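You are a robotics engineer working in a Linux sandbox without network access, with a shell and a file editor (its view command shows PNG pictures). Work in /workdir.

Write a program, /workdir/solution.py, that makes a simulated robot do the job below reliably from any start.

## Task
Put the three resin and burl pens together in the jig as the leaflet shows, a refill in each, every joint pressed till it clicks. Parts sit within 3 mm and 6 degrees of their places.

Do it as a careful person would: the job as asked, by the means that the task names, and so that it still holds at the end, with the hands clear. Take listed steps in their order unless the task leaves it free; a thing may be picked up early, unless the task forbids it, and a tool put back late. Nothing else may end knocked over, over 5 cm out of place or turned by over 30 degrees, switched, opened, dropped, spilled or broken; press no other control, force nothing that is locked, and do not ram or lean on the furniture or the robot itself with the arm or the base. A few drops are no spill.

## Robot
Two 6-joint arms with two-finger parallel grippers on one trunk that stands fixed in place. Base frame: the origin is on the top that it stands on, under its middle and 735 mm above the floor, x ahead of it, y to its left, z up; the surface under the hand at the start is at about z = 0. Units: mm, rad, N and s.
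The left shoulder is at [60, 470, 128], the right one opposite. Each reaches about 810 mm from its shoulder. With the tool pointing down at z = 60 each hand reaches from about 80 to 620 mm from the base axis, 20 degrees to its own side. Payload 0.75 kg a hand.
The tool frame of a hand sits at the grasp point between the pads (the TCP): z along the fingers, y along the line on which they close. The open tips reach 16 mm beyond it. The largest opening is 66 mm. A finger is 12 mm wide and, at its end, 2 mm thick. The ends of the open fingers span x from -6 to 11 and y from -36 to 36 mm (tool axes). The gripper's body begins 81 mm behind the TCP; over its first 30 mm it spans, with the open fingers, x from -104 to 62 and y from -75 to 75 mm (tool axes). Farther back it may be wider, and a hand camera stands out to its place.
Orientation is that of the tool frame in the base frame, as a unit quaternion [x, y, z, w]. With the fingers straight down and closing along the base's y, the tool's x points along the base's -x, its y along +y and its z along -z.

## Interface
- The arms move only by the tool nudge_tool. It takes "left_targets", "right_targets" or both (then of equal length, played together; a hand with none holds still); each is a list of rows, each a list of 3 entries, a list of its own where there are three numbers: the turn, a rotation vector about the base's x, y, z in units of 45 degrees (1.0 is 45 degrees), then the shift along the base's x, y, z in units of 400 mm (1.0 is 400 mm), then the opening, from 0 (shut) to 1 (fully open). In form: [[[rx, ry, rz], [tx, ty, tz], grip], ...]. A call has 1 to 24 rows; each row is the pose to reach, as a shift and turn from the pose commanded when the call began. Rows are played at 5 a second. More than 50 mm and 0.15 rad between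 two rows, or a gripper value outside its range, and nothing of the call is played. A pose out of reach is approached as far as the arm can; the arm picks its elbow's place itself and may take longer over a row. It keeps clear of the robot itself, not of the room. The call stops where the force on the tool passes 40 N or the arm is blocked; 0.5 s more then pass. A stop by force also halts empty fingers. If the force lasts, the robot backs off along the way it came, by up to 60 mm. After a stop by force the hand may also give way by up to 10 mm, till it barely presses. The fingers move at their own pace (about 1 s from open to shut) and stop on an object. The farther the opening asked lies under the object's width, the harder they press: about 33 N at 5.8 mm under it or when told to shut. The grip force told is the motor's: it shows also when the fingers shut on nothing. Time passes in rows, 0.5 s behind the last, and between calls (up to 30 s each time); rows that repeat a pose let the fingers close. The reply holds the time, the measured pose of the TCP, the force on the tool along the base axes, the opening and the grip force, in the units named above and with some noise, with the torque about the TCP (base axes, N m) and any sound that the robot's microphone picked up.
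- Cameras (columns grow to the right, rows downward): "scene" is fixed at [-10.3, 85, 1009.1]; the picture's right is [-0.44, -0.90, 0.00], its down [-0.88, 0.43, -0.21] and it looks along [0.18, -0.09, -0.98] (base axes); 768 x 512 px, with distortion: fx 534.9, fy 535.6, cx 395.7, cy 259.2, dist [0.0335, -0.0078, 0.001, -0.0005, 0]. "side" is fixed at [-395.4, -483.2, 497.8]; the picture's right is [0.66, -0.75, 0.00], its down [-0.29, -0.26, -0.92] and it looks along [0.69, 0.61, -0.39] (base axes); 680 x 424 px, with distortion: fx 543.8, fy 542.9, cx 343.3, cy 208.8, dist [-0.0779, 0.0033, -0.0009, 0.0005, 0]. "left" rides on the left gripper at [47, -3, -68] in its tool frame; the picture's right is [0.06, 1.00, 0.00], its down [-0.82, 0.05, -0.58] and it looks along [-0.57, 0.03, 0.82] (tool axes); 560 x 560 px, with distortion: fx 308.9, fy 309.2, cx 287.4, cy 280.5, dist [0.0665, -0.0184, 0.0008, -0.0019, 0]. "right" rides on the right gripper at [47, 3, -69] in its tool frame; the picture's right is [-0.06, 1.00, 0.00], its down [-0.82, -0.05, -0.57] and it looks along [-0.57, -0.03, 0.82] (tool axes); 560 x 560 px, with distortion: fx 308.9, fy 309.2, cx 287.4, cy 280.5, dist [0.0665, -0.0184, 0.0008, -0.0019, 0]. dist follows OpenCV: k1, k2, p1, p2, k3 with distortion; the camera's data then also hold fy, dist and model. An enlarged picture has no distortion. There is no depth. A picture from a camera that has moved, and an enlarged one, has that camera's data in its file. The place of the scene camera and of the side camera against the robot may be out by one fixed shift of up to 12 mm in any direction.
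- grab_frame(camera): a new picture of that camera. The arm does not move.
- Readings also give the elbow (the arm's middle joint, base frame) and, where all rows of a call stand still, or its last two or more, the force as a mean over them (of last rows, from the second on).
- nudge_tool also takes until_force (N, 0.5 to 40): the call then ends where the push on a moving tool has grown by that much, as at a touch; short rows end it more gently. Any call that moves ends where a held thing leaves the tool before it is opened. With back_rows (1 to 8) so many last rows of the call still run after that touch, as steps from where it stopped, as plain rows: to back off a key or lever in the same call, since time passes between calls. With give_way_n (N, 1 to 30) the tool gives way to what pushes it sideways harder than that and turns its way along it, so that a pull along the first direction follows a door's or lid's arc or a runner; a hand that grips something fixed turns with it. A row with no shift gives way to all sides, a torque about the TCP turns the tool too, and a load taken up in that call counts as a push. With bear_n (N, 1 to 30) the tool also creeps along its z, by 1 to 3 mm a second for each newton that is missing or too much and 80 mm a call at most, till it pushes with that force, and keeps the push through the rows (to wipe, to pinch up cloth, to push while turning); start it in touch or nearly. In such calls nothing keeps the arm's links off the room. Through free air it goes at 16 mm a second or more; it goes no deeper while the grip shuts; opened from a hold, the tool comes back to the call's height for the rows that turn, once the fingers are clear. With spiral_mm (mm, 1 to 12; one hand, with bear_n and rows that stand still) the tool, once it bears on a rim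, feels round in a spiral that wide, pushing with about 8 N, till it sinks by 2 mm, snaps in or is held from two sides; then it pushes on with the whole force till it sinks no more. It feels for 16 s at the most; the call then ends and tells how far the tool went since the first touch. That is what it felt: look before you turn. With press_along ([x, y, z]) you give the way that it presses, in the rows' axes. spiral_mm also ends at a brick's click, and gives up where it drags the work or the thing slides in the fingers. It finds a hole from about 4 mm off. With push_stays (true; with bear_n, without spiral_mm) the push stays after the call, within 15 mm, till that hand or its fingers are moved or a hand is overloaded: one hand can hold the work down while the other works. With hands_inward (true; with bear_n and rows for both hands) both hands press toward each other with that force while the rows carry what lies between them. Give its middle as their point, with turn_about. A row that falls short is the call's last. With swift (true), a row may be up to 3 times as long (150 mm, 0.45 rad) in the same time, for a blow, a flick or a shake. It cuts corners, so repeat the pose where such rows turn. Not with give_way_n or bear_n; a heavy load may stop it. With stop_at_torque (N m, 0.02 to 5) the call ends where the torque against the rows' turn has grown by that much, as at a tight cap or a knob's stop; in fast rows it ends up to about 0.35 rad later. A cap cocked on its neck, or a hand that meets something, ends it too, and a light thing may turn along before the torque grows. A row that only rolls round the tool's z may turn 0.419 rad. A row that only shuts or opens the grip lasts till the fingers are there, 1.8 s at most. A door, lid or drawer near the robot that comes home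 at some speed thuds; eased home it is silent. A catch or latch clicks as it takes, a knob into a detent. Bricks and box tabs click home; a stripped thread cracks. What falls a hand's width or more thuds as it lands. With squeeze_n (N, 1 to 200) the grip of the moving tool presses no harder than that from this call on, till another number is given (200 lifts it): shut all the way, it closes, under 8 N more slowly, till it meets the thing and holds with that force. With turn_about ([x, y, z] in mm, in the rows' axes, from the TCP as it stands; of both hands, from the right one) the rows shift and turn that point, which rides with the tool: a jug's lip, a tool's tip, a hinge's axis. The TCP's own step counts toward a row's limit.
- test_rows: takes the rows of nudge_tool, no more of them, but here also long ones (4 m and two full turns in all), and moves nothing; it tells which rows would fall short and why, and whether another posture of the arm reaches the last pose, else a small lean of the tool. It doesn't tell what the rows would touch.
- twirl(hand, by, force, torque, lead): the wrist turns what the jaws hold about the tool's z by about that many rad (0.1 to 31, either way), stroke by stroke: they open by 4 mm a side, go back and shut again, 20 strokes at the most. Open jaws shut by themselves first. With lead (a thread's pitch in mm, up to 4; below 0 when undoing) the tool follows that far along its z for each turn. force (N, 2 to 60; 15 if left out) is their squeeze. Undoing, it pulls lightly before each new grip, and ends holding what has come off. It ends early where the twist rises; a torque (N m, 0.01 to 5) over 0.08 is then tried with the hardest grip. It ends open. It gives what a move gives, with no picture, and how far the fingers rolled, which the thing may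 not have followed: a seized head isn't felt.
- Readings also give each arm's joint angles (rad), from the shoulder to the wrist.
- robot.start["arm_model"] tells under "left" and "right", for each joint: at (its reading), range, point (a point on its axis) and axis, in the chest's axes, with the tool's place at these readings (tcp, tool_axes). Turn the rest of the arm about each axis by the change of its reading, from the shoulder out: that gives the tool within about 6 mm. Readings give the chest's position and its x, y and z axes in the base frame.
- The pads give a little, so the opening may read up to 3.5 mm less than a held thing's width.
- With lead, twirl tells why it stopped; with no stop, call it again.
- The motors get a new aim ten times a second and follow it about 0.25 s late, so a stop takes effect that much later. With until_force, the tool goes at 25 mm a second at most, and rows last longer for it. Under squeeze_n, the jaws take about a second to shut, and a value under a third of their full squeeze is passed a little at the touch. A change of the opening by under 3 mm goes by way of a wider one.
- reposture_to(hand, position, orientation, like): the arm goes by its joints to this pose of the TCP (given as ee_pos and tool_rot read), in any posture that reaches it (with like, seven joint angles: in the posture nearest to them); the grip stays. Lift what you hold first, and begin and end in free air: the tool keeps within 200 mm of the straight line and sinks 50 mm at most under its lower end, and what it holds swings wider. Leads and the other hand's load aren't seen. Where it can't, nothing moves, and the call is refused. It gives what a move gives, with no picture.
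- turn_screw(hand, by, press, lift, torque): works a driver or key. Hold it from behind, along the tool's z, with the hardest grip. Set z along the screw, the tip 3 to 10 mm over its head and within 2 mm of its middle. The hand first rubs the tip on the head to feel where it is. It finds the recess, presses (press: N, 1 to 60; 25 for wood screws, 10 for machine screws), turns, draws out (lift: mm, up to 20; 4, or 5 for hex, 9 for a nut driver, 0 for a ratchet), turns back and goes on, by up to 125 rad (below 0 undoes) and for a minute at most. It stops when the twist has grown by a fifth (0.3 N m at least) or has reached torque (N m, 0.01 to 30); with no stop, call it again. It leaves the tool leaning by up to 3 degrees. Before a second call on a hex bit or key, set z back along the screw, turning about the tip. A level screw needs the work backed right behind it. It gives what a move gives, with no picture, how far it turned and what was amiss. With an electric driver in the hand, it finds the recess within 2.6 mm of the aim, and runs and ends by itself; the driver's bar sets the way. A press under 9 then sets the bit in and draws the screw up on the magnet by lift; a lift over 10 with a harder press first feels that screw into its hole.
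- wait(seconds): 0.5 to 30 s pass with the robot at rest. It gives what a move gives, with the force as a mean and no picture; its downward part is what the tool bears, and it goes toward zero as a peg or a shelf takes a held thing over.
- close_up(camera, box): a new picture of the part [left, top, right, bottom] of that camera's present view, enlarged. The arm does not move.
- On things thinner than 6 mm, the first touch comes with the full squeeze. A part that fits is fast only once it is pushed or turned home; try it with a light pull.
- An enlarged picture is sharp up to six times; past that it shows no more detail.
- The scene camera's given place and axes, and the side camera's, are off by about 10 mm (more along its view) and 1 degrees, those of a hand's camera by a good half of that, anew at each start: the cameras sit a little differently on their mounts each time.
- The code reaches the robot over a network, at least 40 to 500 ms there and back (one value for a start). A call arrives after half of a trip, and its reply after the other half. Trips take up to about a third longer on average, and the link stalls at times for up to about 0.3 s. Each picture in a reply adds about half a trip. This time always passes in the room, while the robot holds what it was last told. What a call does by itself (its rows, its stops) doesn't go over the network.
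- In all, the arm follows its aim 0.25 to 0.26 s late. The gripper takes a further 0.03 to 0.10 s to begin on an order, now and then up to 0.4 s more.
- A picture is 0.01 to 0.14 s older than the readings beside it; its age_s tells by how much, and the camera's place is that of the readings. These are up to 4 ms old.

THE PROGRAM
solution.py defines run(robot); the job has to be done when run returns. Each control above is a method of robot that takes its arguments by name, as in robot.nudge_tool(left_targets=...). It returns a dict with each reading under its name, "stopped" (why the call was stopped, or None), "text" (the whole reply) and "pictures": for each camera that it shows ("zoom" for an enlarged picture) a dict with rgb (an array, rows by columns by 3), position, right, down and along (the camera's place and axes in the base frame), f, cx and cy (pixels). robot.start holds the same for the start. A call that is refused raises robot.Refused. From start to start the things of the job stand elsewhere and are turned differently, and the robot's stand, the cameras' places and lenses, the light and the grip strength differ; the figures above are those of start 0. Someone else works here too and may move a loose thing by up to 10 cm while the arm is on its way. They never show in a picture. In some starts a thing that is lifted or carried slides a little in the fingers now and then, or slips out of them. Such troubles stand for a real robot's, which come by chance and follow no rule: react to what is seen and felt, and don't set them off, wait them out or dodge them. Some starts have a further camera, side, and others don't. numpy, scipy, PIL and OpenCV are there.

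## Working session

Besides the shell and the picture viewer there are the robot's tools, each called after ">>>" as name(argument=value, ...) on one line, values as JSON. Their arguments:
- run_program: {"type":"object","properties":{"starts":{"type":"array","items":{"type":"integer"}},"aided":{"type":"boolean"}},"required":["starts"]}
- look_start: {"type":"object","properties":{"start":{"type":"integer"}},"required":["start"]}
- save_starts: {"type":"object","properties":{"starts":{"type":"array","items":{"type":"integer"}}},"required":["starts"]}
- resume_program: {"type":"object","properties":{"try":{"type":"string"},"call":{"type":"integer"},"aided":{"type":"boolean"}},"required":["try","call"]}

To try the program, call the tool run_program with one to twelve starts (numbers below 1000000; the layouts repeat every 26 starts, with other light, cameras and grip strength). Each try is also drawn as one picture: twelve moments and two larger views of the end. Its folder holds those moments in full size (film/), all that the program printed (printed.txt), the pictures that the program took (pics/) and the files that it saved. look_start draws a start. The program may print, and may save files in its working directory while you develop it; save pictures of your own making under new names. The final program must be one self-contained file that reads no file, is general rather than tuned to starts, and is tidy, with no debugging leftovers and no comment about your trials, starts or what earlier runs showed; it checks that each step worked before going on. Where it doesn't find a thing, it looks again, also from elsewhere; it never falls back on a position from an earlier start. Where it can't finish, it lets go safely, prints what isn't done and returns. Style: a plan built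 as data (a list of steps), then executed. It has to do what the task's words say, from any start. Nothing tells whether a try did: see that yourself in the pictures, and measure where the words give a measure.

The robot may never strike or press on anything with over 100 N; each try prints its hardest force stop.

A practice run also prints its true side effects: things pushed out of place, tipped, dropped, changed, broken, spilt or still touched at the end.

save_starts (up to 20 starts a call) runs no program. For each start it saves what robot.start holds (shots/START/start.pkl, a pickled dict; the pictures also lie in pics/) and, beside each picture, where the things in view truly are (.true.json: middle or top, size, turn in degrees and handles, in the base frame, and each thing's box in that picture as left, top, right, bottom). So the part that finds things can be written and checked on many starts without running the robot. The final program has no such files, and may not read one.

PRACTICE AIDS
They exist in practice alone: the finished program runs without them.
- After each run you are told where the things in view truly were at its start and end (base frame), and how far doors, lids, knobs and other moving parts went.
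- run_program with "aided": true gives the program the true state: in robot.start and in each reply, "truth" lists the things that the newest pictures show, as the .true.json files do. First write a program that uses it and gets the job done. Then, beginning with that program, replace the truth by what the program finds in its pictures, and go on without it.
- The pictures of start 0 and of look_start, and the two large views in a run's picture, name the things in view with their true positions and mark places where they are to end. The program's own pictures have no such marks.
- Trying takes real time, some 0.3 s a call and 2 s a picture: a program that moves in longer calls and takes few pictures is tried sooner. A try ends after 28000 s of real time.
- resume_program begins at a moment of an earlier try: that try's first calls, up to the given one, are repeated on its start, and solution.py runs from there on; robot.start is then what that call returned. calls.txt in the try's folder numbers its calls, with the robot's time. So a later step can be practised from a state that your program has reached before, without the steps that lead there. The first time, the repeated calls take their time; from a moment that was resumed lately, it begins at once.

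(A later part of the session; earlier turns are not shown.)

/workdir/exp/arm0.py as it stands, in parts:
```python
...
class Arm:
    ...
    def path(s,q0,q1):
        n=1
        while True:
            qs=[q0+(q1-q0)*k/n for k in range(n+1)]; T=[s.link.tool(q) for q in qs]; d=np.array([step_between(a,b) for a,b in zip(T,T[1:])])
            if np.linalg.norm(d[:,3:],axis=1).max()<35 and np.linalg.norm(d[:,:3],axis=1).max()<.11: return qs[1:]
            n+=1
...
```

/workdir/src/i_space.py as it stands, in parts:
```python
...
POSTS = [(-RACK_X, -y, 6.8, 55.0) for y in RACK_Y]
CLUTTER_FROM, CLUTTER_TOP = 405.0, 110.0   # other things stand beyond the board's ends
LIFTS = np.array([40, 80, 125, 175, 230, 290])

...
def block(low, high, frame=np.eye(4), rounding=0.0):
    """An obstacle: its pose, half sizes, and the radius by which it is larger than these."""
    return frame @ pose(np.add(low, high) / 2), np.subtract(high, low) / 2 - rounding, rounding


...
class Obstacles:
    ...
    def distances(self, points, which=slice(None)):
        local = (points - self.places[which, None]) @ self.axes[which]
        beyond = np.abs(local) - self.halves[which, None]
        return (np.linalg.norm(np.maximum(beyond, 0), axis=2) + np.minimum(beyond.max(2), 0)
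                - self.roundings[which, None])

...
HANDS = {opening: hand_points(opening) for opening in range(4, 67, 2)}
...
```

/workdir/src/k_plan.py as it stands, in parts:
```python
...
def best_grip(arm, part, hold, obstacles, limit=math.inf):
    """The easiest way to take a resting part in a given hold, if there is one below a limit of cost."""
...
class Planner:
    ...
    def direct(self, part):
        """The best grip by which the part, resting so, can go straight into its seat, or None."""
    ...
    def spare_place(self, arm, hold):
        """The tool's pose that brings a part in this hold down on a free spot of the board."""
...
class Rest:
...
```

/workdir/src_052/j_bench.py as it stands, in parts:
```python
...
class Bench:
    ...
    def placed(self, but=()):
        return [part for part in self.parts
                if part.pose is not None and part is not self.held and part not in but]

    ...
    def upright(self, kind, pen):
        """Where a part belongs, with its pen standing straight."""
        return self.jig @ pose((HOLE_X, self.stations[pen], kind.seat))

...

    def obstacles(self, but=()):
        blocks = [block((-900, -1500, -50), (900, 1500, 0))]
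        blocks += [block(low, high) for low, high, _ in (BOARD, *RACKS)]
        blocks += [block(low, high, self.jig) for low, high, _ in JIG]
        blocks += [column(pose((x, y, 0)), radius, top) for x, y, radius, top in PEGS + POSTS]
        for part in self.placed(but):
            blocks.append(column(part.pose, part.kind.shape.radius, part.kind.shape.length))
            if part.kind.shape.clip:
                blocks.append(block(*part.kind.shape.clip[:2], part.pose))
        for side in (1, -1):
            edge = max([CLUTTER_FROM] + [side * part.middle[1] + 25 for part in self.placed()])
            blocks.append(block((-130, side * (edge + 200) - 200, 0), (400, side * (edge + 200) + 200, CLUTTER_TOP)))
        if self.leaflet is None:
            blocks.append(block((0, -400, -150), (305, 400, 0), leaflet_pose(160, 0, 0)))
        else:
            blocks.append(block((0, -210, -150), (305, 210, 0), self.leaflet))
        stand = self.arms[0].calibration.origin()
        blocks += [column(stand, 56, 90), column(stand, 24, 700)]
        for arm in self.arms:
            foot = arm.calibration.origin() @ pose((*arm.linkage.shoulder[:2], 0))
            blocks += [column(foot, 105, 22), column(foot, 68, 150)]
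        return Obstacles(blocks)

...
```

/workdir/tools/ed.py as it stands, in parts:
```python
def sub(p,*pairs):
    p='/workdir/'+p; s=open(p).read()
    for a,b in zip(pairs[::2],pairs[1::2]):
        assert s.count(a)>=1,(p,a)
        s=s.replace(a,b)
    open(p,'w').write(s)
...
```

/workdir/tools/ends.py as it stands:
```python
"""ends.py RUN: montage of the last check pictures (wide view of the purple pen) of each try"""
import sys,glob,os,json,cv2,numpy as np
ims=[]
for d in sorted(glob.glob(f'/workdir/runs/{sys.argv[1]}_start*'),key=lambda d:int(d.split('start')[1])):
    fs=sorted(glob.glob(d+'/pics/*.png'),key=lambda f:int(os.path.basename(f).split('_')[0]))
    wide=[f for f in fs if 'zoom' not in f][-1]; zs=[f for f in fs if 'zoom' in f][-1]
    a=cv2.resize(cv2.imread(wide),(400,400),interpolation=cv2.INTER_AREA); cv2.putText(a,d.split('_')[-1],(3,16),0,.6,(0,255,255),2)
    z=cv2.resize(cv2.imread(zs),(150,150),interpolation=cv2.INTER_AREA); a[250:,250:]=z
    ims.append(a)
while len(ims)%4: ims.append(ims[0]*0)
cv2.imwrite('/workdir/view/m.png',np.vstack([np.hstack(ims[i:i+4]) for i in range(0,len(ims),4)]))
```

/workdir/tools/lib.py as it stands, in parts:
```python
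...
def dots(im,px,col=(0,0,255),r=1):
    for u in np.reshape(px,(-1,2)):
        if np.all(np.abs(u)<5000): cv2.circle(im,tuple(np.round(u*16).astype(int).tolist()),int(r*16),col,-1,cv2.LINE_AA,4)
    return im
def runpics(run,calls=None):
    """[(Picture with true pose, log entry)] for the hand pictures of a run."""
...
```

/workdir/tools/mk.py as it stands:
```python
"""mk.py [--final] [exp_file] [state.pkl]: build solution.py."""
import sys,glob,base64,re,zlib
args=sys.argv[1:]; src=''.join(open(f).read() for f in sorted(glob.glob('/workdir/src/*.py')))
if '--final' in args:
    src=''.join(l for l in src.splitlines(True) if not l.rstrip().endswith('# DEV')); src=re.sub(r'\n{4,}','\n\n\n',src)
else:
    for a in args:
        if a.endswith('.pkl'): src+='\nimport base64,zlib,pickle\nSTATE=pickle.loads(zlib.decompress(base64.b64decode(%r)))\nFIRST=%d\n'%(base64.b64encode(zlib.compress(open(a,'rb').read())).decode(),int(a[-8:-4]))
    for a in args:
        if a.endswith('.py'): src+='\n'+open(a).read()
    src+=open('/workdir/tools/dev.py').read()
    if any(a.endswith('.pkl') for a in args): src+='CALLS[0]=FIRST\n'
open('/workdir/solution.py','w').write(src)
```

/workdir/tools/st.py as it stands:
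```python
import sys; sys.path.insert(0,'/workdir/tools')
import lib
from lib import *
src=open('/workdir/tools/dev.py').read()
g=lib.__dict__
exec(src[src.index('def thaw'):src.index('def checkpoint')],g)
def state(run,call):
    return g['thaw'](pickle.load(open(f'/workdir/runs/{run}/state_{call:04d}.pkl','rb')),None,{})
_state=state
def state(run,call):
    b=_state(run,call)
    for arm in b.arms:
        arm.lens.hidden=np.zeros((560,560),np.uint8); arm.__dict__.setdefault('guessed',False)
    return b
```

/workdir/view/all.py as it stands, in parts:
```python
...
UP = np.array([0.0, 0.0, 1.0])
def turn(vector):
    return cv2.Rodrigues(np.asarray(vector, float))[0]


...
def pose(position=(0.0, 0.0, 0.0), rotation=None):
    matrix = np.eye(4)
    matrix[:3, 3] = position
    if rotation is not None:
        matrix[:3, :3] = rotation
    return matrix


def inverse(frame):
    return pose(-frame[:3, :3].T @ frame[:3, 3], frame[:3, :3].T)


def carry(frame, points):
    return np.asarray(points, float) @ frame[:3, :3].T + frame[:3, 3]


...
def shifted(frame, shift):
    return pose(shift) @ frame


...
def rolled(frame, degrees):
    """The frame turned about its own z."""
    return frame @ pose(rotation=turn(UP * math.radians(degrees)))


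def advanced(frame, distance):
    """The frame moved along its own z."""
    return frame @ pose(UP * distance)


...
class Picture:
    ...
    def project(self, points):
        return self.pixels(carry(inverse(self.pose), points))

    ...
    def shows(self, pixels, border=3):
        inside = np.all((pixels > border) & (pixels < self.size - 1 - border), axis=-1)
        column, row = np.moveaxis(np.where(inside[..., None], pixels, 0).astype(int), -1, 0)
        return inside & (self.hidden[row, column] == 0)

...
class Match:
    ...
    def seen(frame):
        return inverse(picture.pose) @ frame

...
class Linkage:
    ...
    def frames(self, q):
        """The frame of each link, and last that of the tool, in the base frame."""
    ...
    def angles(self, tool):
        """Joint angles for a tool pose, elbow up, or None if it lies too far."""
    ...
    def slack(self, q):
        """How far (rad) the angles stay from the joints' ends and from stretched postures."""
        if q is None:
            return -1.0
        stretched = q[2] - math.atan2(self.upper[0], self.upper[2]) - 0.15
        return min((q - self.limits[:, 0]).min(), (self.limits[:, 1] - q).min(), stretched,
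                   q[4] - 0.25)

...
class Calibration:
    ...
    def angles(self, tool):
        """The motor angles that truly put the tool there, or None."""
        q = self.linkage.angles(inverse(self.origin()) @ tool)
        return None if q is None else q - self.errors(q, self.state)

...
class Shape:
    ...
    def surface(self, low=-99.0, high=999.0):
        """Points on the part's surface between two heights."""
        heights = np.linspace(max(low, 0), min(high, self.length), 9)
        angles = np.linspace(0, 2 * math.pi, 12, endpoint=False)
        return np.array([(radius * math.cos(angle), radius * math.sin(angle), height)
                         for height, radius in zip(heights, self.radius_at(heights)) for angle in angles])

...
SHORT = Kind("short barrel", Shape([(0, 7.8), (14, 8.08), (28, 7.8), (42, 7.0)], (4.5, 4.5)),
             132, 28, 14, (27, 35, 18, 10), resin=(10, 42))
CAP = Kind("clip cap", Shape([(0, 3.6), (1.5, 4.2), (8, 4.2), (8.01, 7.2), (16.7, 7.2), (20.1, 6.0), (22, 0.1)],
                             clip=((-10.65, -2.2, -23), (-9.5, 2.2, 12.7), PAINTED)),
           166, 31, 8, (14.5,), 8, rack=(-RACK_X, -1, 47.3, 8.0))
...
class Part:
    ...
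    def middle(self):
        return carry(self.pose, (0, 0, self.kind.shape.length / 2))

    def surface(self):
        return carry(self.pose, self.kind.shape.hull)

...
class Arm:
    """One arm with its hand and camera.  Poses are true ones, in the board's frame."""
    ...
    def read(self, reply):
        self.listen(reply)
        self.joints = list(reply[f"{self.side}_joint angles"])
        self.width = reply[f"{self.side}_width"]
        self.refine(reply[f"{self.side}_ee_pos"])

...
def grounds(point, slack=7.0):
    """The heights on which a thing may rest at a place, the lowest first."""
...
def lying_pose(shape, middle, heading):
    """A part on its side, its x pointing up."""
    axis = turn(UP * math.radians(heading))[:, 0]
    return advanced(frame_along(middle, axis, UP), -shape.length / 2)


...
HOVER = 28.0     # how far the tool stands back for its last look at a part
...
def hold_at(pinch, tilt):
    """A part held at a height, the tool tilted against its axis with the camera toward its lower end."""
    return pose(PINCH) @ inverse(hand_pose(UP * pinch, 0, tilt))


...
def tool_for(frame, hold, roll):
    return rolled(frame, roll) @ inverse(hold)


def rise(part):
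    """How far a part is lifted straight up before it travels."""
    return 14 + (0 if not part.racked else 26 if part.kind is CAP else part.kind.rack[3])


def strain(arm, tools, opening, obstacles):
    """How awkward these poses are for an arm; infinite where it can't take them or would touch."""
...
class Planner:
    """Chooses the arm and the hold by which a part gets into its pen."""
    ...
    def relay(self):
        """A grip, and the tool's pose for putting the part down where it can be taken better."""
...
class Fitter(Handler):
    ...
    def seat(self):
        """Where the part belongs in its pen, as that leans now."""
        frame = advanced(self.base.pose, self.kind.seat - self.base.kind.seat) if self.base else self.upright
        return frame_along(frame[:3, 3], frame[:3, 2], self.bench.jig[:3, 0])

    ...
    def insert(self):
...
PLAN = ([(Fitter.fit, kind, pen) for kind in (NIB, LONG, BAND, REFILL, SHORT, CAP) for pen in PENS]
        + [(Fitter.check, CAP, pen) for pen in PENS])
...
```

View /workdir/view/m.png

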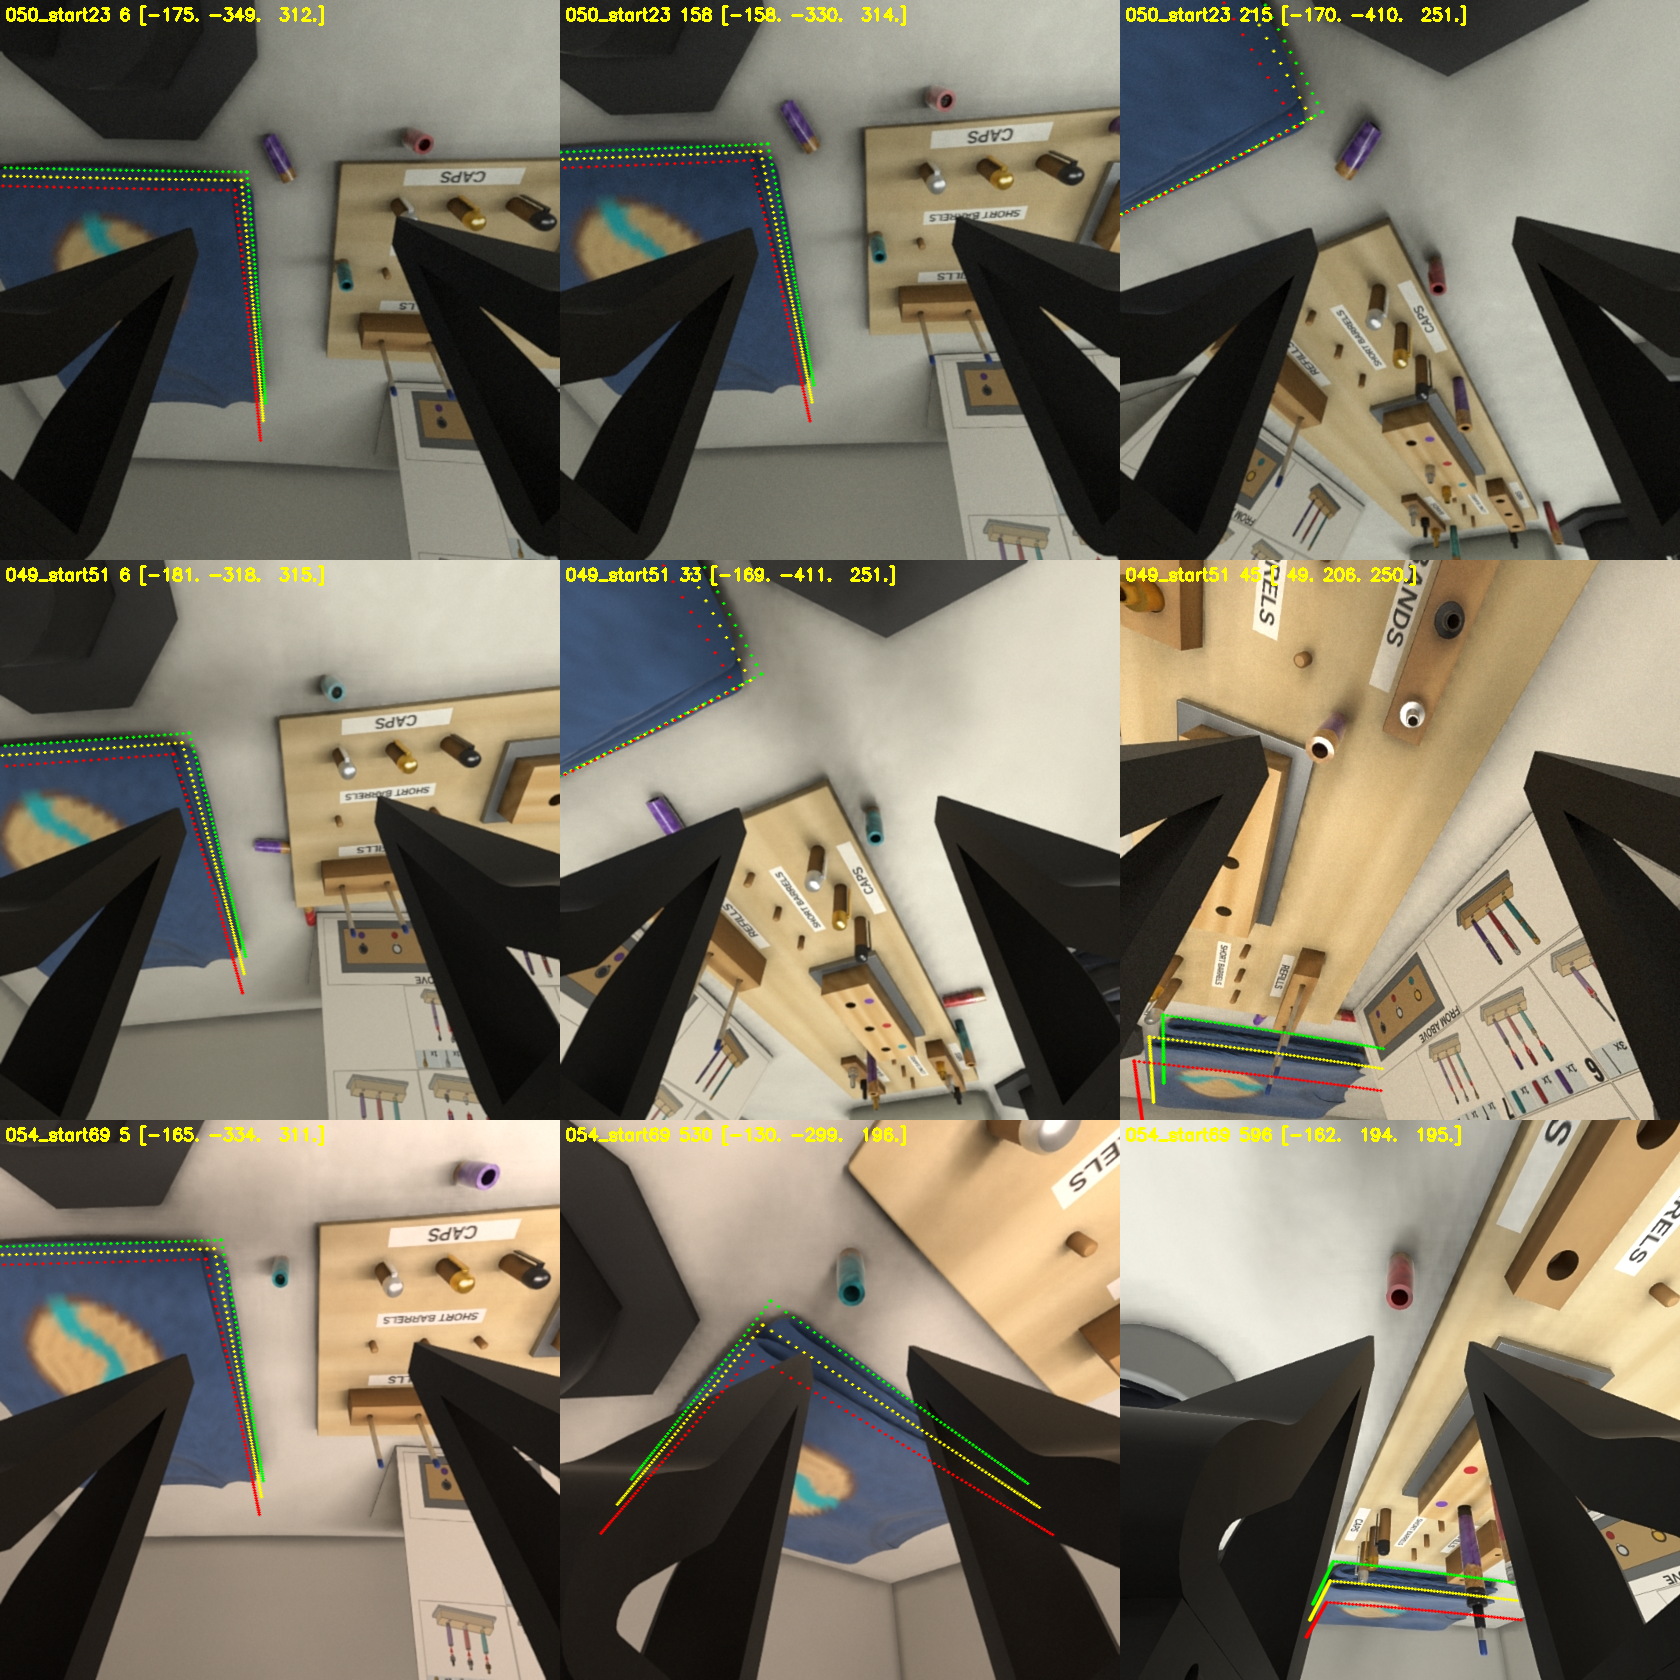

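```bash
cd /workdir && cp -r src src_057 && cat > /tmp/e1.py <<'E'
import sys; sys.path.insert(0,'tools')
from ed import *
sub('src/i_space.py',
'''CLUTTER_FROM, CLUTTER_TOP = 405.0, 110.0   # other things stand beyond the board's ends
''',
'''# A bin stands off the board's left end and a pile of shirts off its right: side, near x, distance, top.
CLUTTER = ((1, -130.0, 405.0, 110.0), (-1, -102.0, 406.0, 50.0))
''')
sub('src/j_bench.py',
'''        for side in (1, -1):
            edge = max([CLUTTER_FROM] + [side * part.middle[1] + 25 for part in self.placed()])
            blocks.append(block((-130, side * (edge + 200) - 200, 0), (400, side * (edge + 200) + 200, CLUTTER_TOP)))
''',
'''        for side, x, distance, top in CLUTTER:
            y = side * (200 + max([distance] + [side * part.middle[1] + 25 for part in self.placed()]))
            blocks.append(block((x, y - 200, 0), (400, y + 200, top)))
''')
E
python3 /tmp/e1.py; cat > /tmp/t2.py <<'E'
import sys; sys.path.insert(0,'/workdir/tools')
from st import *
import lib, time
g=lib.__dict__
np.set_printoptions(suppress=True,precision=1,linewidth=200)
Arm.fouls=lambda s,t: False
for run,call,pen in (('050_start23',24,'purple'),('049_start51',71,'red')):
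    b=state(run,call)
    part=b.part(SHORT,pen)
    for p in b.parts:
        if p is not part and p.kind is not CAP: p.pose=None
    pl=Planner(b,part,pen)
    t=time.time(); r=pl.relay(); print('relay',r[0] and (r[0].cost, r[0].arm.side, r[1].cost, r[1].frame[:3,3]),time.time()-t)
    arm=b.arms[1]; res=[]
    O=pl.round_part
    for pinch in (35,31,27,22,18,14,10,7):
     for lean_ in (0,-8,8,-16,16):
      for tilt in [s*t for s in (1,-1) for t in (82,90,97,105,112,120,128,135)]:
        hold=hold_at(pinch,tilt)
        across = carry(inverse(part.pose), part.pose[:3, 3] + UP * (-1 if hold[2, 0] > 0 else 1))
        roll=math.degrees(math.atan2(across[1], across[0]))+lean_
        tool=tool_for(part.pose,hold,roll)
        tools=[tool, advanced(tool, -HOVER), shifted(tool, UP * rise(part))]
        c=max(strain(arm,tools,23,O),strain(arm,tools[:1],16,O))
        if c<math.inf:
            pts=carry(tool,HANDS[22][0]); d=(O.distances(pts)-HANDS[22][1]).min(1); o=np.argsort(d)[:3]
            res.append((round(c,2),pinch,tilt,lean_,[(int(i),round(float(d[i]),1)) for i in o], round(float(arm.linkage.slack(arm.angles(tool))),2)))
    for r in sorted(res)[:14]: print(r)
    print(len(res), len(O.places))
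E
python3 /tmp/t2.py
```

```text
relay (np.float64(1.5977437515793804), 'right', np.float64(3.9378820095436375), array([-139. , -300. ,    8.1])) 21.239869356155396
(np.float64(0.53), 7, -112, 0, [(0, 2.8), (23, 7.3), (20, 11.5)], 0.69)
(np.float64(0.55), 7, -105, 0, [(0, 3.2), (23, 5.9), (29, 12.5)], 0.62)
(np.float64(0.55), 10, -112, 0, [(0, 2.9), (23, 6.6), (29, 9.5)], 0.68)
(np.float64(0.65), 10, -105, 0, [(0, 3.3), (23, 4.6), (29, 9.5)], 0.61)
(np.float64(0.69), 7, -90, 8, [(0, 2.5), (23, 6.5), (29, 11.7)], 0.5)
(np.float64(0.71), 7, -97, 0, [(23, 3.6), (0, 3.7), (29, 12.1)], 0.54)
(np.float64(0.74), 10, -90, 8, [(0, 2.6), (23, 5.4), (29, 8.8)], 0.49)
(np.float64(0.8), 14, -112, 0, [(0, 3.0), (23, 4.9), (29, 5.6)], 0.66)
(np.float64(0.87), 10, -97, 8, [(0, 2.1), (23, 7.4), (29, 9.3)], 0.56)
(np.float64(0.88), 14, -90, 8, [(0, 2.7), (29, 5.0), (23, 5.6)], 0.48)
(np.float64(0.89), 7, -97, 8, [(0, 2.0), (23, 8.6), (29, 12.3)], 0.57)
(np.float64(0.91), 10, -82, 8, [(0, 2.2), (23, 5.7), (29, 7.8)], 0.41)
(np.float64(1.0), 10, -97, 0, [(23, 2.3), (0, 3.8), (29, 9.2)], 0.53)
(np.float64(1.02), 7, -82, 8, [(0, 2.1), (23, 4.9), (29, 10.5)], 0.42)
84 31
relay None 0.08639788627624512
(np.float64(1.54), 14, -97, 0, [(24, 2.4), (0, 2.8), (1, 3.0)], 0.38)
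(np.float64(1.67), 14, 105, 0, [(0, 2.1), (24, 2.9), (1, 3.1)], 0.42)
(np.float64(2.18), 14, -105, 0, [(1, 1.8), (0, 2.3), (24, 2.5)], 0.41)
(np.float64(3.0), 14, -97, 8, [(0, 1.0), (24, 3.3), (1, 3.3)], 0.19)
(np.float64(3.19), 14, 105, 8, [(0, 0.4), (1, 3.4), (24, 3.8)], 0.34)
(np.float64(4.09), 14, 112, 0, [(1, 1.2), (0, 1.7), (4, 1.8)], 0.27)
(np.float64(4.12), 14, -97, -8, [(0, 1.0), (1, 1.2), (24, 1.7)], 0.53)
(np.float64(4.62), 14, -105, 8, [(0, 0.5), (1, 0.9), (24, 3.4)], 0.27)
(np.float64(4.73), 18, 105, 8, [(24, 0.4), (0, 0.5), (1, 6.9)], 0.34)
9 31
```

```bash
cd /workdir && sed -n 108,190p src/k_plan.py; grep -n "class Obstacles" -A14 src/i_space.py; ls -d runs/05[34]_* | head -30 | tr '\n' ' '; ls runs/053_start52/state* | head -3
```

```text
    """Chooses the arm and the hold by which a part gets into its pen."""

    def __init__(self, bench, part, pen):
        self.bench, self.part, self.kind = bench, part, part.kind
        self.seat = bench.upright(part.kind, pen)
        self.round_seat = bench.obstacles(but=[part, *bench.pen(pen)])
        self.round_part = self.round_seat if part.fitted else bench.obstacles(but=[part])
        self.seat_costs = {}

    def direct(self, part):
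        """The best grip by which the part, resting so, can go straight into its seat, or None."""
        best = Grip(math.inf, None, None, 0, 0)
        for (rank, pinch), tilt, twist, arm in product(
                enumerate(self.kind.pinches), (52, 60, 68, 75) if part.lying else (0, 12, 24, 36, 48, 60),
                (0, -13, 13, -26, 26) if self.kind is CAP else (0,), self.bench.arms):
            cost = 0.4 * rank + tilt / 25 + abs(twist) / 60 + 0.1 * (arm in self.bench.parked)
            pinch += max(0, self.kind.shoulder + 2.7 - finger_reach(hold_at(pinch, tilt)))
            hold, key = rolled(hold_at(pinch, tilt), -twist), (pinch, tilt, twist, arm.side)
            if cost >= best.cost or not sees_below(arm, hold):
                continue
            if key not in self.seat_costs:
                self.seat_costs[key] = best_roll(arm, self.part, self.seat, hold, self.round_seat)[0]
            cost += 0 if part.fitted and self.kind is not CAP else self.seat_costs[key]
            if cost < best.cost:
                grip = best_grip(arm, part, hold, self.round_part, best.cost - cost)
                grip.cost += cost
                grip.what = (pinch, tilt, twist)  # DEV
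                best = min(best, grip, key=lambda option: option.cost)
        return best if best.cost < math.inf else None

    def relay(self):
        """A grip, and the tool's pose for putting the part down where it can be taken better."""
        part, shape = self.part, self.kind.shape
        tilts = [side * tilt for side in (1, -1) for tilt in (90, 105, 75, 120, 60)] if part.lying else (0, 24, 48)
        grips = [best_grip(arm, part, hold_at(pinch, tilt), self.round_part)
                 for pinch, tilt, arm in product(self.kind.pinches, tilts, self.bench.arms)]
        options = [(grip.cost + rest.cost, grip, rest) for grip in sorted(grips, key=lambda grip: grip.cost)[:4]
                   if grip.cost < math.inf for rest in self.rests(grip.arm, grip.hold, part.lying)]
        return min(options, key=lambda option: option[0])[1:] if options else (None, None)

    def spare_place(self, arm, hold):
        """The tool's pose that brings a part in this hold down on a free spot of the board."""
        options, surface = [], self.kind.shape.surface()
        for (x, y), heading, tilt in product(SPARE_PLACES, range(-90, 91, 30), (-30, -15, 0, 15, 30, 45)):
            tool = hand_pose((0, 0, 0), heading, tilt)
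            points = carry(tool @ hold, surface)
            shift = (x, y, BOARD_TOP + 2) - np.r_[points.mean(0)[:2], points[:, 2].min()]
            room = np.sort(self.round_part.distances(points + shift).min(1))[1]
            if room > 3:
                cost = strain(arm, [shifted(tool, shift)], 2 * self.kind.shape.radius + RELEASE, self.round_part)
                options.append((cost + 3 * abs((tool @ hold)[2, 2]) + max(0, 15 - room), shifted(tool, shift)))
        cost, tool = min(options, key=lambda option: option[0], default=(math.inf, None))
        if cost == math.inf:
            raise Trouble("there is no place to put it down")
        return tool

    def rests(self, arm, hold, lying):
        """Free places where a part in this hold can be put down, and taken again for its seat."""
        shape = self.kind.shape
        for x, y in product((-160, 75, 105), range(-300, 301, 60)):
            ground = grounds((x, y, 0))[0]
            frames = ([lying_pose(shape, (x, y, ground + shape.radius), heading) for heading in range(0, 360, 30)]
                      if lying else [pose((x, y, ground))])
            for frame in frames:
                resting = Part(self.kind, self.part.colour, frame)
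                if np.sort(self.round_part.distances(resting.surface()).min(1))[2] < 22:
                    continue
                put = best_grip(arm, resting, hold, self.round_part)
                again = self.direct(resting) if put.cost < 3 else None
                if again:
                    yield Rest(put.cost + again.cost, frame, put.roll)


@dataclass
class Rest:
    cost: float
    frame: np.ndarray
    roll: float


43:class Obstacles:
44-    def __init__(self, blocks):
45-        frames, self.halves, self.roundings = map(np.array, zip(*blocks))
46-        self.places, self.axes = frames[:, :3, 3], frames[:, :3, :3]
47-
48-    def distances(self, points, which=slice(None)):
49-        local = (points - self.places[which, None]) @ self.axes[which]
50-        beyond = np.abs(local) - self.halves[which, None]
51-        return (np.linalg.norm(np.maximum(beyond, 0), axis=2) + np.minimum(beyond.max(2), 0)
52-                - self.roundings[which, None])
53-
54-    def gaps(self, arm, q, opening, load=np.zeros((0, 3))):
55-        """The room left between each near obstacle and the hand, its load and its forearm."""
56-        frames = [arm.calibration.origin() @ frame
57-                  for frame in arm.linkage.frames(q + arm.calibration.errors(q, arm.calibration.state))]
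runs/053_start52 runs/053_start53 runs/053_start54 runs/053_start55 runs/053_start56 runs/053_start57 runs/053_start58 runs/053_start59 runs/053_start60 runs/053_start61 runs/053_start62 runs/053_start63 runs/054_start64 runs/054_start65 runs/054_start66 runs/054_start67 runs/054_start68 runs/054_start69 runs/054_start70 runs/054_start71 runs/054_start72 runs/054_start73 runs/054_start74 runs/054_start76 runs/053_start52/state_0025.pkl
runs/053_start52/state_0036.pkl
runs/053_start52/state_0057.pkl
```

```bash
cd /workdir && cat > /tmp/e2.py <<'E'
import sys; sys.path.insert(0,'tools')
from ed import *
s=open('src/k_plan.py').read()
a=s.index('    def relay(self):'); b=s.index('    def spare_place(')
s=s[:a]+'''    def relay(self):
        """A grip, and a rest to which it brings the part, so that this can be taken better.

        In a tight spot the fingers may brush what stands round it.
        """
        part, pinches = self.part, self.kind.pinches
        tilts = np.outer((1, -1), np.arange(60, 121, 7.5)).ravel() if part.lying else (0, 24, 48)
        holds = [hold_at(pinch, tilt) for tilt in tilts
                 for pinch in np.linspace(min(pinches), max(pinches), 2 * len(pinches) - 1)]
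        for obstacles in (self.round_part, self.bench.obstacles(but=[part], give=2.0)):
            grips = [best_grip(arm, part, hold, obstacles) for hold in holds for arm in self.bench.arms]
            for grip in sorted(grips, key=lambda grip: grip.cost):
                rests = list(self.rests(grip.arm, grip.hold)) if grip.cost < math.inf else []
                if rests:
                    return grip, min(rests, key=lambda rest: rest.cost)
        return None, None

'''+s[b:]
a=s.index('    def rests(self'); b=s.index('@dataclass\nclass Rest')
s=s[:a]+'''    def rests(self, arm, hold):
        """Free places where the part, in this hold, can be put down and taken again for its seat."""
        shape, lying = self.kind.shape, self.part.lying
        for spot in product((-160, 75, 105), range(-300, 301, 60), range(0, 360, 30) if lying else [0]):
            x, y, heading = spot
            ground = grounds((x, y, 0))[0]
            frame = lying_pose(shape, (x, y, ground + shape.radius), heading) if lying else pose((x, y, ground))
            resting = Part(self.kind, self.part.colour, frame)
            if np.sort(self.round_part.distances(resting.surface()).min(1))[2] < 22:
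                continue
            put = best_grip(arm, resting, hold, self.round_part)
            if put.cost < 3:
                if spot not in self.retakes:
                    self.retakes[spot] = self.direct(resting)
                if self.retakes[spot]:
                    yield Rest(put.cost + self.retakes[spot].cost, frame, put.roll)


'''+s[b:]
s=s.replace("        self.seat_costs = {}\n","        self.seat_costs, self.retakes = {}, {}\n")
open('src/k_plan.py','w').write(s)
sub('src/i_space.py','''    def __init__(self, blocks):
        frames, self.halves, self.roundings = map(np.array, zip(*blocks))
        self.places, self.axes = frames[:, :3, 3], frames[:, :3, :3]
''','''    """Blocks that the arms keep clear of, each taken as smaller by `give` mm."""

    def __init__(self, blocks, give):
        frames, self.halves, roundings = map(np.array, zip(*blocks))
        self.places, self.axes, self.roundings = frames[:, :3, 3], frames[:, :3, :3], roundings - give
''')
sub('src/j_bench.py','def obstacles(self, but=()):','def obstacles(self, but=(), give=0.0):','return Obstacles(blocks)','return Obstacles(blocks, give)')
E
python3 /tmp/e2.py; for s in 77 78 81 85 102; do echo $s $(awk '{print $4}' runs/057_start$s/calls.txt | sort | uniq -c | tr '\n' ' '); done
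cat > /tmp/t5.py <<'E'
import sys; sys.path.insert(0,'/workdir/tools')
from st import *
import lib, time, copy
np.set_printoptions(suppress=True,precision=1,linewidth=200)
Arm.fouls=lambda s,t: False
runs=sorted(glob.glob('/workdir/runs/05[34]_start*'))+['/workdir/runs/050_start23','/workdir/runs/049_start51']
rng=np.random.default_rng(int(sys.argv[1])); half=int(sys.argv[1])%2
for r in runs[half::2]:
    run=os.path.basename(r); call=int(sorted(glob.glob(r+'/state_*'))[0][-8:-4]); lay=int(run.split('start')[1])%26
    rows={}
    for k in range(4):
        b=state(run,call)
        if k:
            d=pose((*rng.uniform(-15,15,2),0),turn(UP*math.radians(rng.uniform(-2,2))))
            for a in b.arms: a.calibration.base=a.calibration.base@d
            b.leaflet=shifted(rolled(b.leaflet,rng.normal()*.3),(*rng.normal(size=2)*1.5,0))
            for p in b.parts:
                if p.kind.resin and p.pose is not None: p.pose=shifted(p.pose,(*rng.normal(size=2)*.8,rng.normal()*.3))
        for action,kind,pen in PLAN[:18]:
            part=b.part(kind,pen)
            if part.pose is not None and kind.resin:
                t=time.time(); pl=Planner(b,part,pen); g=pl.direct(part)
                if g: res=f'{g.cost:.1f}'
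                else:
                    g,rest=pl.relay(); res='NONE' if g is None else f'R{g.cost:.1f}+{rest.cost:.1f}({time.time()-t:.0f}s)'
                rows.setdefault(str(part)+' L'*part.lying,[]).append(res)
            part.pose=b.upright(kind,pen); part.fitted=True; part.racked=False
    print(lay,{k:v for k,v in rows.items() if any(x[0] in 'RN' or float(x)>4.5 for x in v)},flush=True)
E
python3 /tmp/t5.py 0 > /tmp/o0 2>&1 & python3 /tmp/t5.py 1 > /tmp/o1 2>&1; wait; cat /tmp/o0 /tmp/o1 | sort -n
```

```text
77 192 close_up 58 grab_frame 615 nudge_tool 28 reposture_to 170 test_rows
78 207 close_up 51 grab_frame 712 nudge_tool 25 reposture_to
81 229 close_up 57 grab_frame 872 nudge_tool 25 reposture_to 373 test_rows
85 207 close_up 52 grab_frame 747 nudge_tool 23 reposture_to 169 test_rows
102 187 close_up 49 grab_frame 526 nudge_tool 21 reposture_to 183 test_rows
0 {}
1 {}
2 {}
3 {'purple long barrel L': ['R0.6+3.9(7s)', 'R0.7+3.9(8s)', 'R0.7+3.9(8s)', 'R0.6+3.9(8s)']}
4 {}
5 {'teal long barrel L': ['5.7', '5.7', '5.7', '5.6']}
6 {'teal long barrel L': ['R1.0+3.6(5s)', 'R1.4+3.5(5s)', 'R1.0+3.6(5s)', 'R0.8+3.6(5s)']}
7 {'red long barrel L': ['R0.6+3.8(7s)', 'R0.5+3.8(7s)', 'R0.7+3.8(8s)', 'NONE']}
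8 {}
9 {}
10 {}
11 {}
12 {}
13 {}
14 {}
15 {}
16 {'red long barrel L': ['R0.5+3.8(8s)', 'R0.4+3.8(9s)', 'R0.4+3.8(8s)', 'R0.5+3.8(8s)']}
17 {}
18 {}
19 {}
20 {}
21 {}
22 {}
23 {'purple short barrel L': ['R0.9+4.0(8s)', 'R2.5+4.0(9s)', 'R0.9+4.0(7s)', 'R1.1+4.0(8s)']}
24 {}
25 {'red long barrel L': ['4.6', '5.3', '6.0', '5.8'], 'red short barrel L': ['R1.9+3.6(9s)', 'R2.4+3.7(8s)', 'R1.8+3.6(8s)', 'R2.0+3.6(8s)']}
```

```bash
cd /workdir && cat > /tmp/t4.py <<'E'
import sys; sys.path.insert(0,'/workdir/tools')
from lib import *
ims=[]
for run in ('053_start59','053_start55','053_start58'):
  n=0; seen=[]
  for p,e in runpics(run,range(0,500)):
    if e['box'] is not None: continue
    px=p.project([(-70,405,100),(0,405,100),(0,415,0)])
    if p.shows(px,10).sum()>=2 and carry(inverse(p.pose),(-90,420,20))[2]>50 and n<3 and all(np.linalg.norm(s-p.pose[:3,3])>100 for s in seen):
        im=p.rgb[...,::-1].copy(); n+=1; seen.append(p.pose[:3,3])
        for z,col in ((0,(0,255,0)),(80,(0,255,255)),(110,(0,0,255))):
            pts=np.vstack([np.linspace((-90,405,z),(200,405,z),60),np.linspace((-90,405,z),(-90,700,z),50)])
            pts=pts[carry(inverse(p.pose),pts)[:,2]>30]
            dots(im,p.project(pts),col)
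        cv2.putText(im,f"{run} {e['call']} {p.pose[:3,3].round()}",(5,20),0,.55,(0,255,255),2); ims.append(im)
while len(ims)%3: ims.append(0*ims[0])
cv2.imwrite('/workdir/view/m.png',np.vstack([np.hstack(ims[i:i+3]) for i in range(0,len(ims),3)]))
E
python3 /tmp/t4.py
```

```text
(no output)
```

View /workdir/view/m.png

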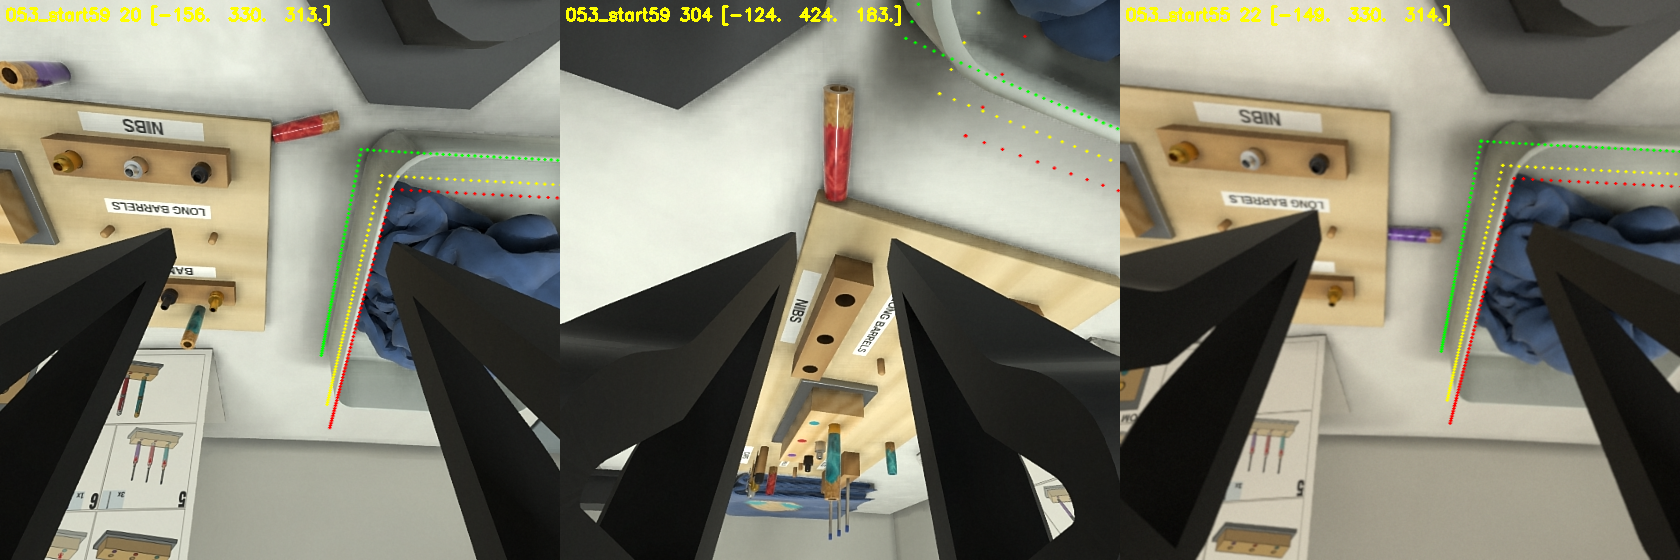

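```bash
cd /workdir && sed -i 's/CLUTTER = ((1, -130.0, 405.0, 110.0), (-1, -102.0, 406.0, 50.0))/CLUTTER = ((1, -110.0, 409.0, 90.0), (-1, -102.0, 406.0, 50.0))/' src/i_space.py && sed -e 's/for k in range(4)/for k in range(7)/' -e 's/for r in runs\[half::2\]/for r in [r for r in runs if int(r.split("start")[1])%26 in (3,5,6,7,23,25)][half::2]/' /tmp/t5.py > /tmp/t6.py; python3 /tmp/t6.py 2 > /tmp/o0 2>&1 & python3 /tmp/t6.py 3 > /tmp/o1 2>&1; wait; cat /tmp/o0 /tmp/o1 | sort -n
```

```text
3 {'purple long barrel L': ['R0.6+3.9(8s)', 'R0.6+3.9(8s)', 'R0.6+3.9(8s)', 'R0.6+3.8(8s)', 'R0.6+3.9(8s)', 'R0.6+3.9(8s)', 'R0.6+3.9(8s)']}
5 {'teal long barrel L': ['5.7', '5.7', '5.8', '5.7', '5.5', '5.8', '5.5']}
6 {'teal long barrel L': ['R1.0+3.6(5s)', 'R1.0+3.5(5s)', 'R1.2+3.6(5s)', 'R1.1+3.6(5s)', 'R0.6+3.6(5s)', 'R0.8+3.6(5s)', 'R1.7+3.5(5s)']}
7 {'red long barrel L': ['R0.6+3.8(8s)', 'R1.0+3.7(9s)', 'R0.4+3.8(8s)', 'R0.7+3.8(8s)', 'R2.5+3.8(8s)', 'R0.8+3.8(9s)', 'R1.0+3.8(8s)']}
23 {'purple short barrel L': ['R0.9+4.0(8s)', 'R0.9+4.1(8s)', 'NONE', 'R1.0+4.0(9s)', 'R2.4+4.0(8s)', 'R1.3+4.0(8s)', 'R1.0+4.1(8s)']}
25 {'red long barrel L': ['4.6', '6.2', '4.0', '3.7', '5.6', '5.4', '5.2'], 'red short barrel L': ['R1.9+3.6(8s)', 'R2.3+3.6(8s)', 'R2.5+3.6(8s)', 'R2.4+3.6(8s)', 'R3.0+3.6(8s)', 'R1.7+3.6(8s)', 'R1.8+3.6(9s)']}
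```

```bash
cd /workdir && grep -h "! call" runs/0[45]*/out.txt | sed -E 's/call [0-9]+//; s/[0-9]+(\.[0-9]+)?/N/g' | cut -c1-220 | sort | uniq -c | sort -rn | head -20; grep -n -i "left the\|slipped\|thud\|no longer" runs/*/out.txt | cut -c1-220 | head -30
```

```text
    696    !  ['heard: snap'] None
     58    !  ['heard: pop'] None
     23    !  ["right hand out of reach, approached as far as the arm can: row N (row N: the arm would meet the robot's body; short by N mm and N rad)"] None
      4    !  ['heard: snap, pop'] None
      2    !  ['stopped in row N (right hand): the held thing left the tool; the commanded pose is now the measured one'] stopped in row N (right hand): the held thing left the tool; the commanded pose is now the measured one
      1    !  ['right hand out of reach, approached as far as the arm can: row N (row N: joint N at its end (N is at the shoulder); short by N mm and N rad)'] None
runs/049_start43/out.txt:781:   ! call 736 ['stopped in row 10 (right hand): the held thing left the tool; the commanded pose is now the measured one'] stopped in row 10 (right hand): the held thing left the tool; the co
runs/049_start43/out.txt:782:TROUBLE silver clip cap the right arm was stopped (stopped in row 10 (right hand): the held thing left the tool; the commanded pose is now the measured one)
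runs/054_start74/out.txt:857:   ! call 755 ['stopped in row 8 (right hand): the held thing left the tool; the commanded pose is now the measured one'] stopped in row 8 (right hand): the held thing left the tool; the comm
runs/054_start74/out.txt:858:TROUBLE black clip cap the right arm was stopped (stopped in row 8 (right hand): the held thing left the tool; the commanded pose is now the measured one)
```

```bash
cd /workdir && python3 tools/ends.py 057; python3 tools/mk.py
```

```text
(no output)
```

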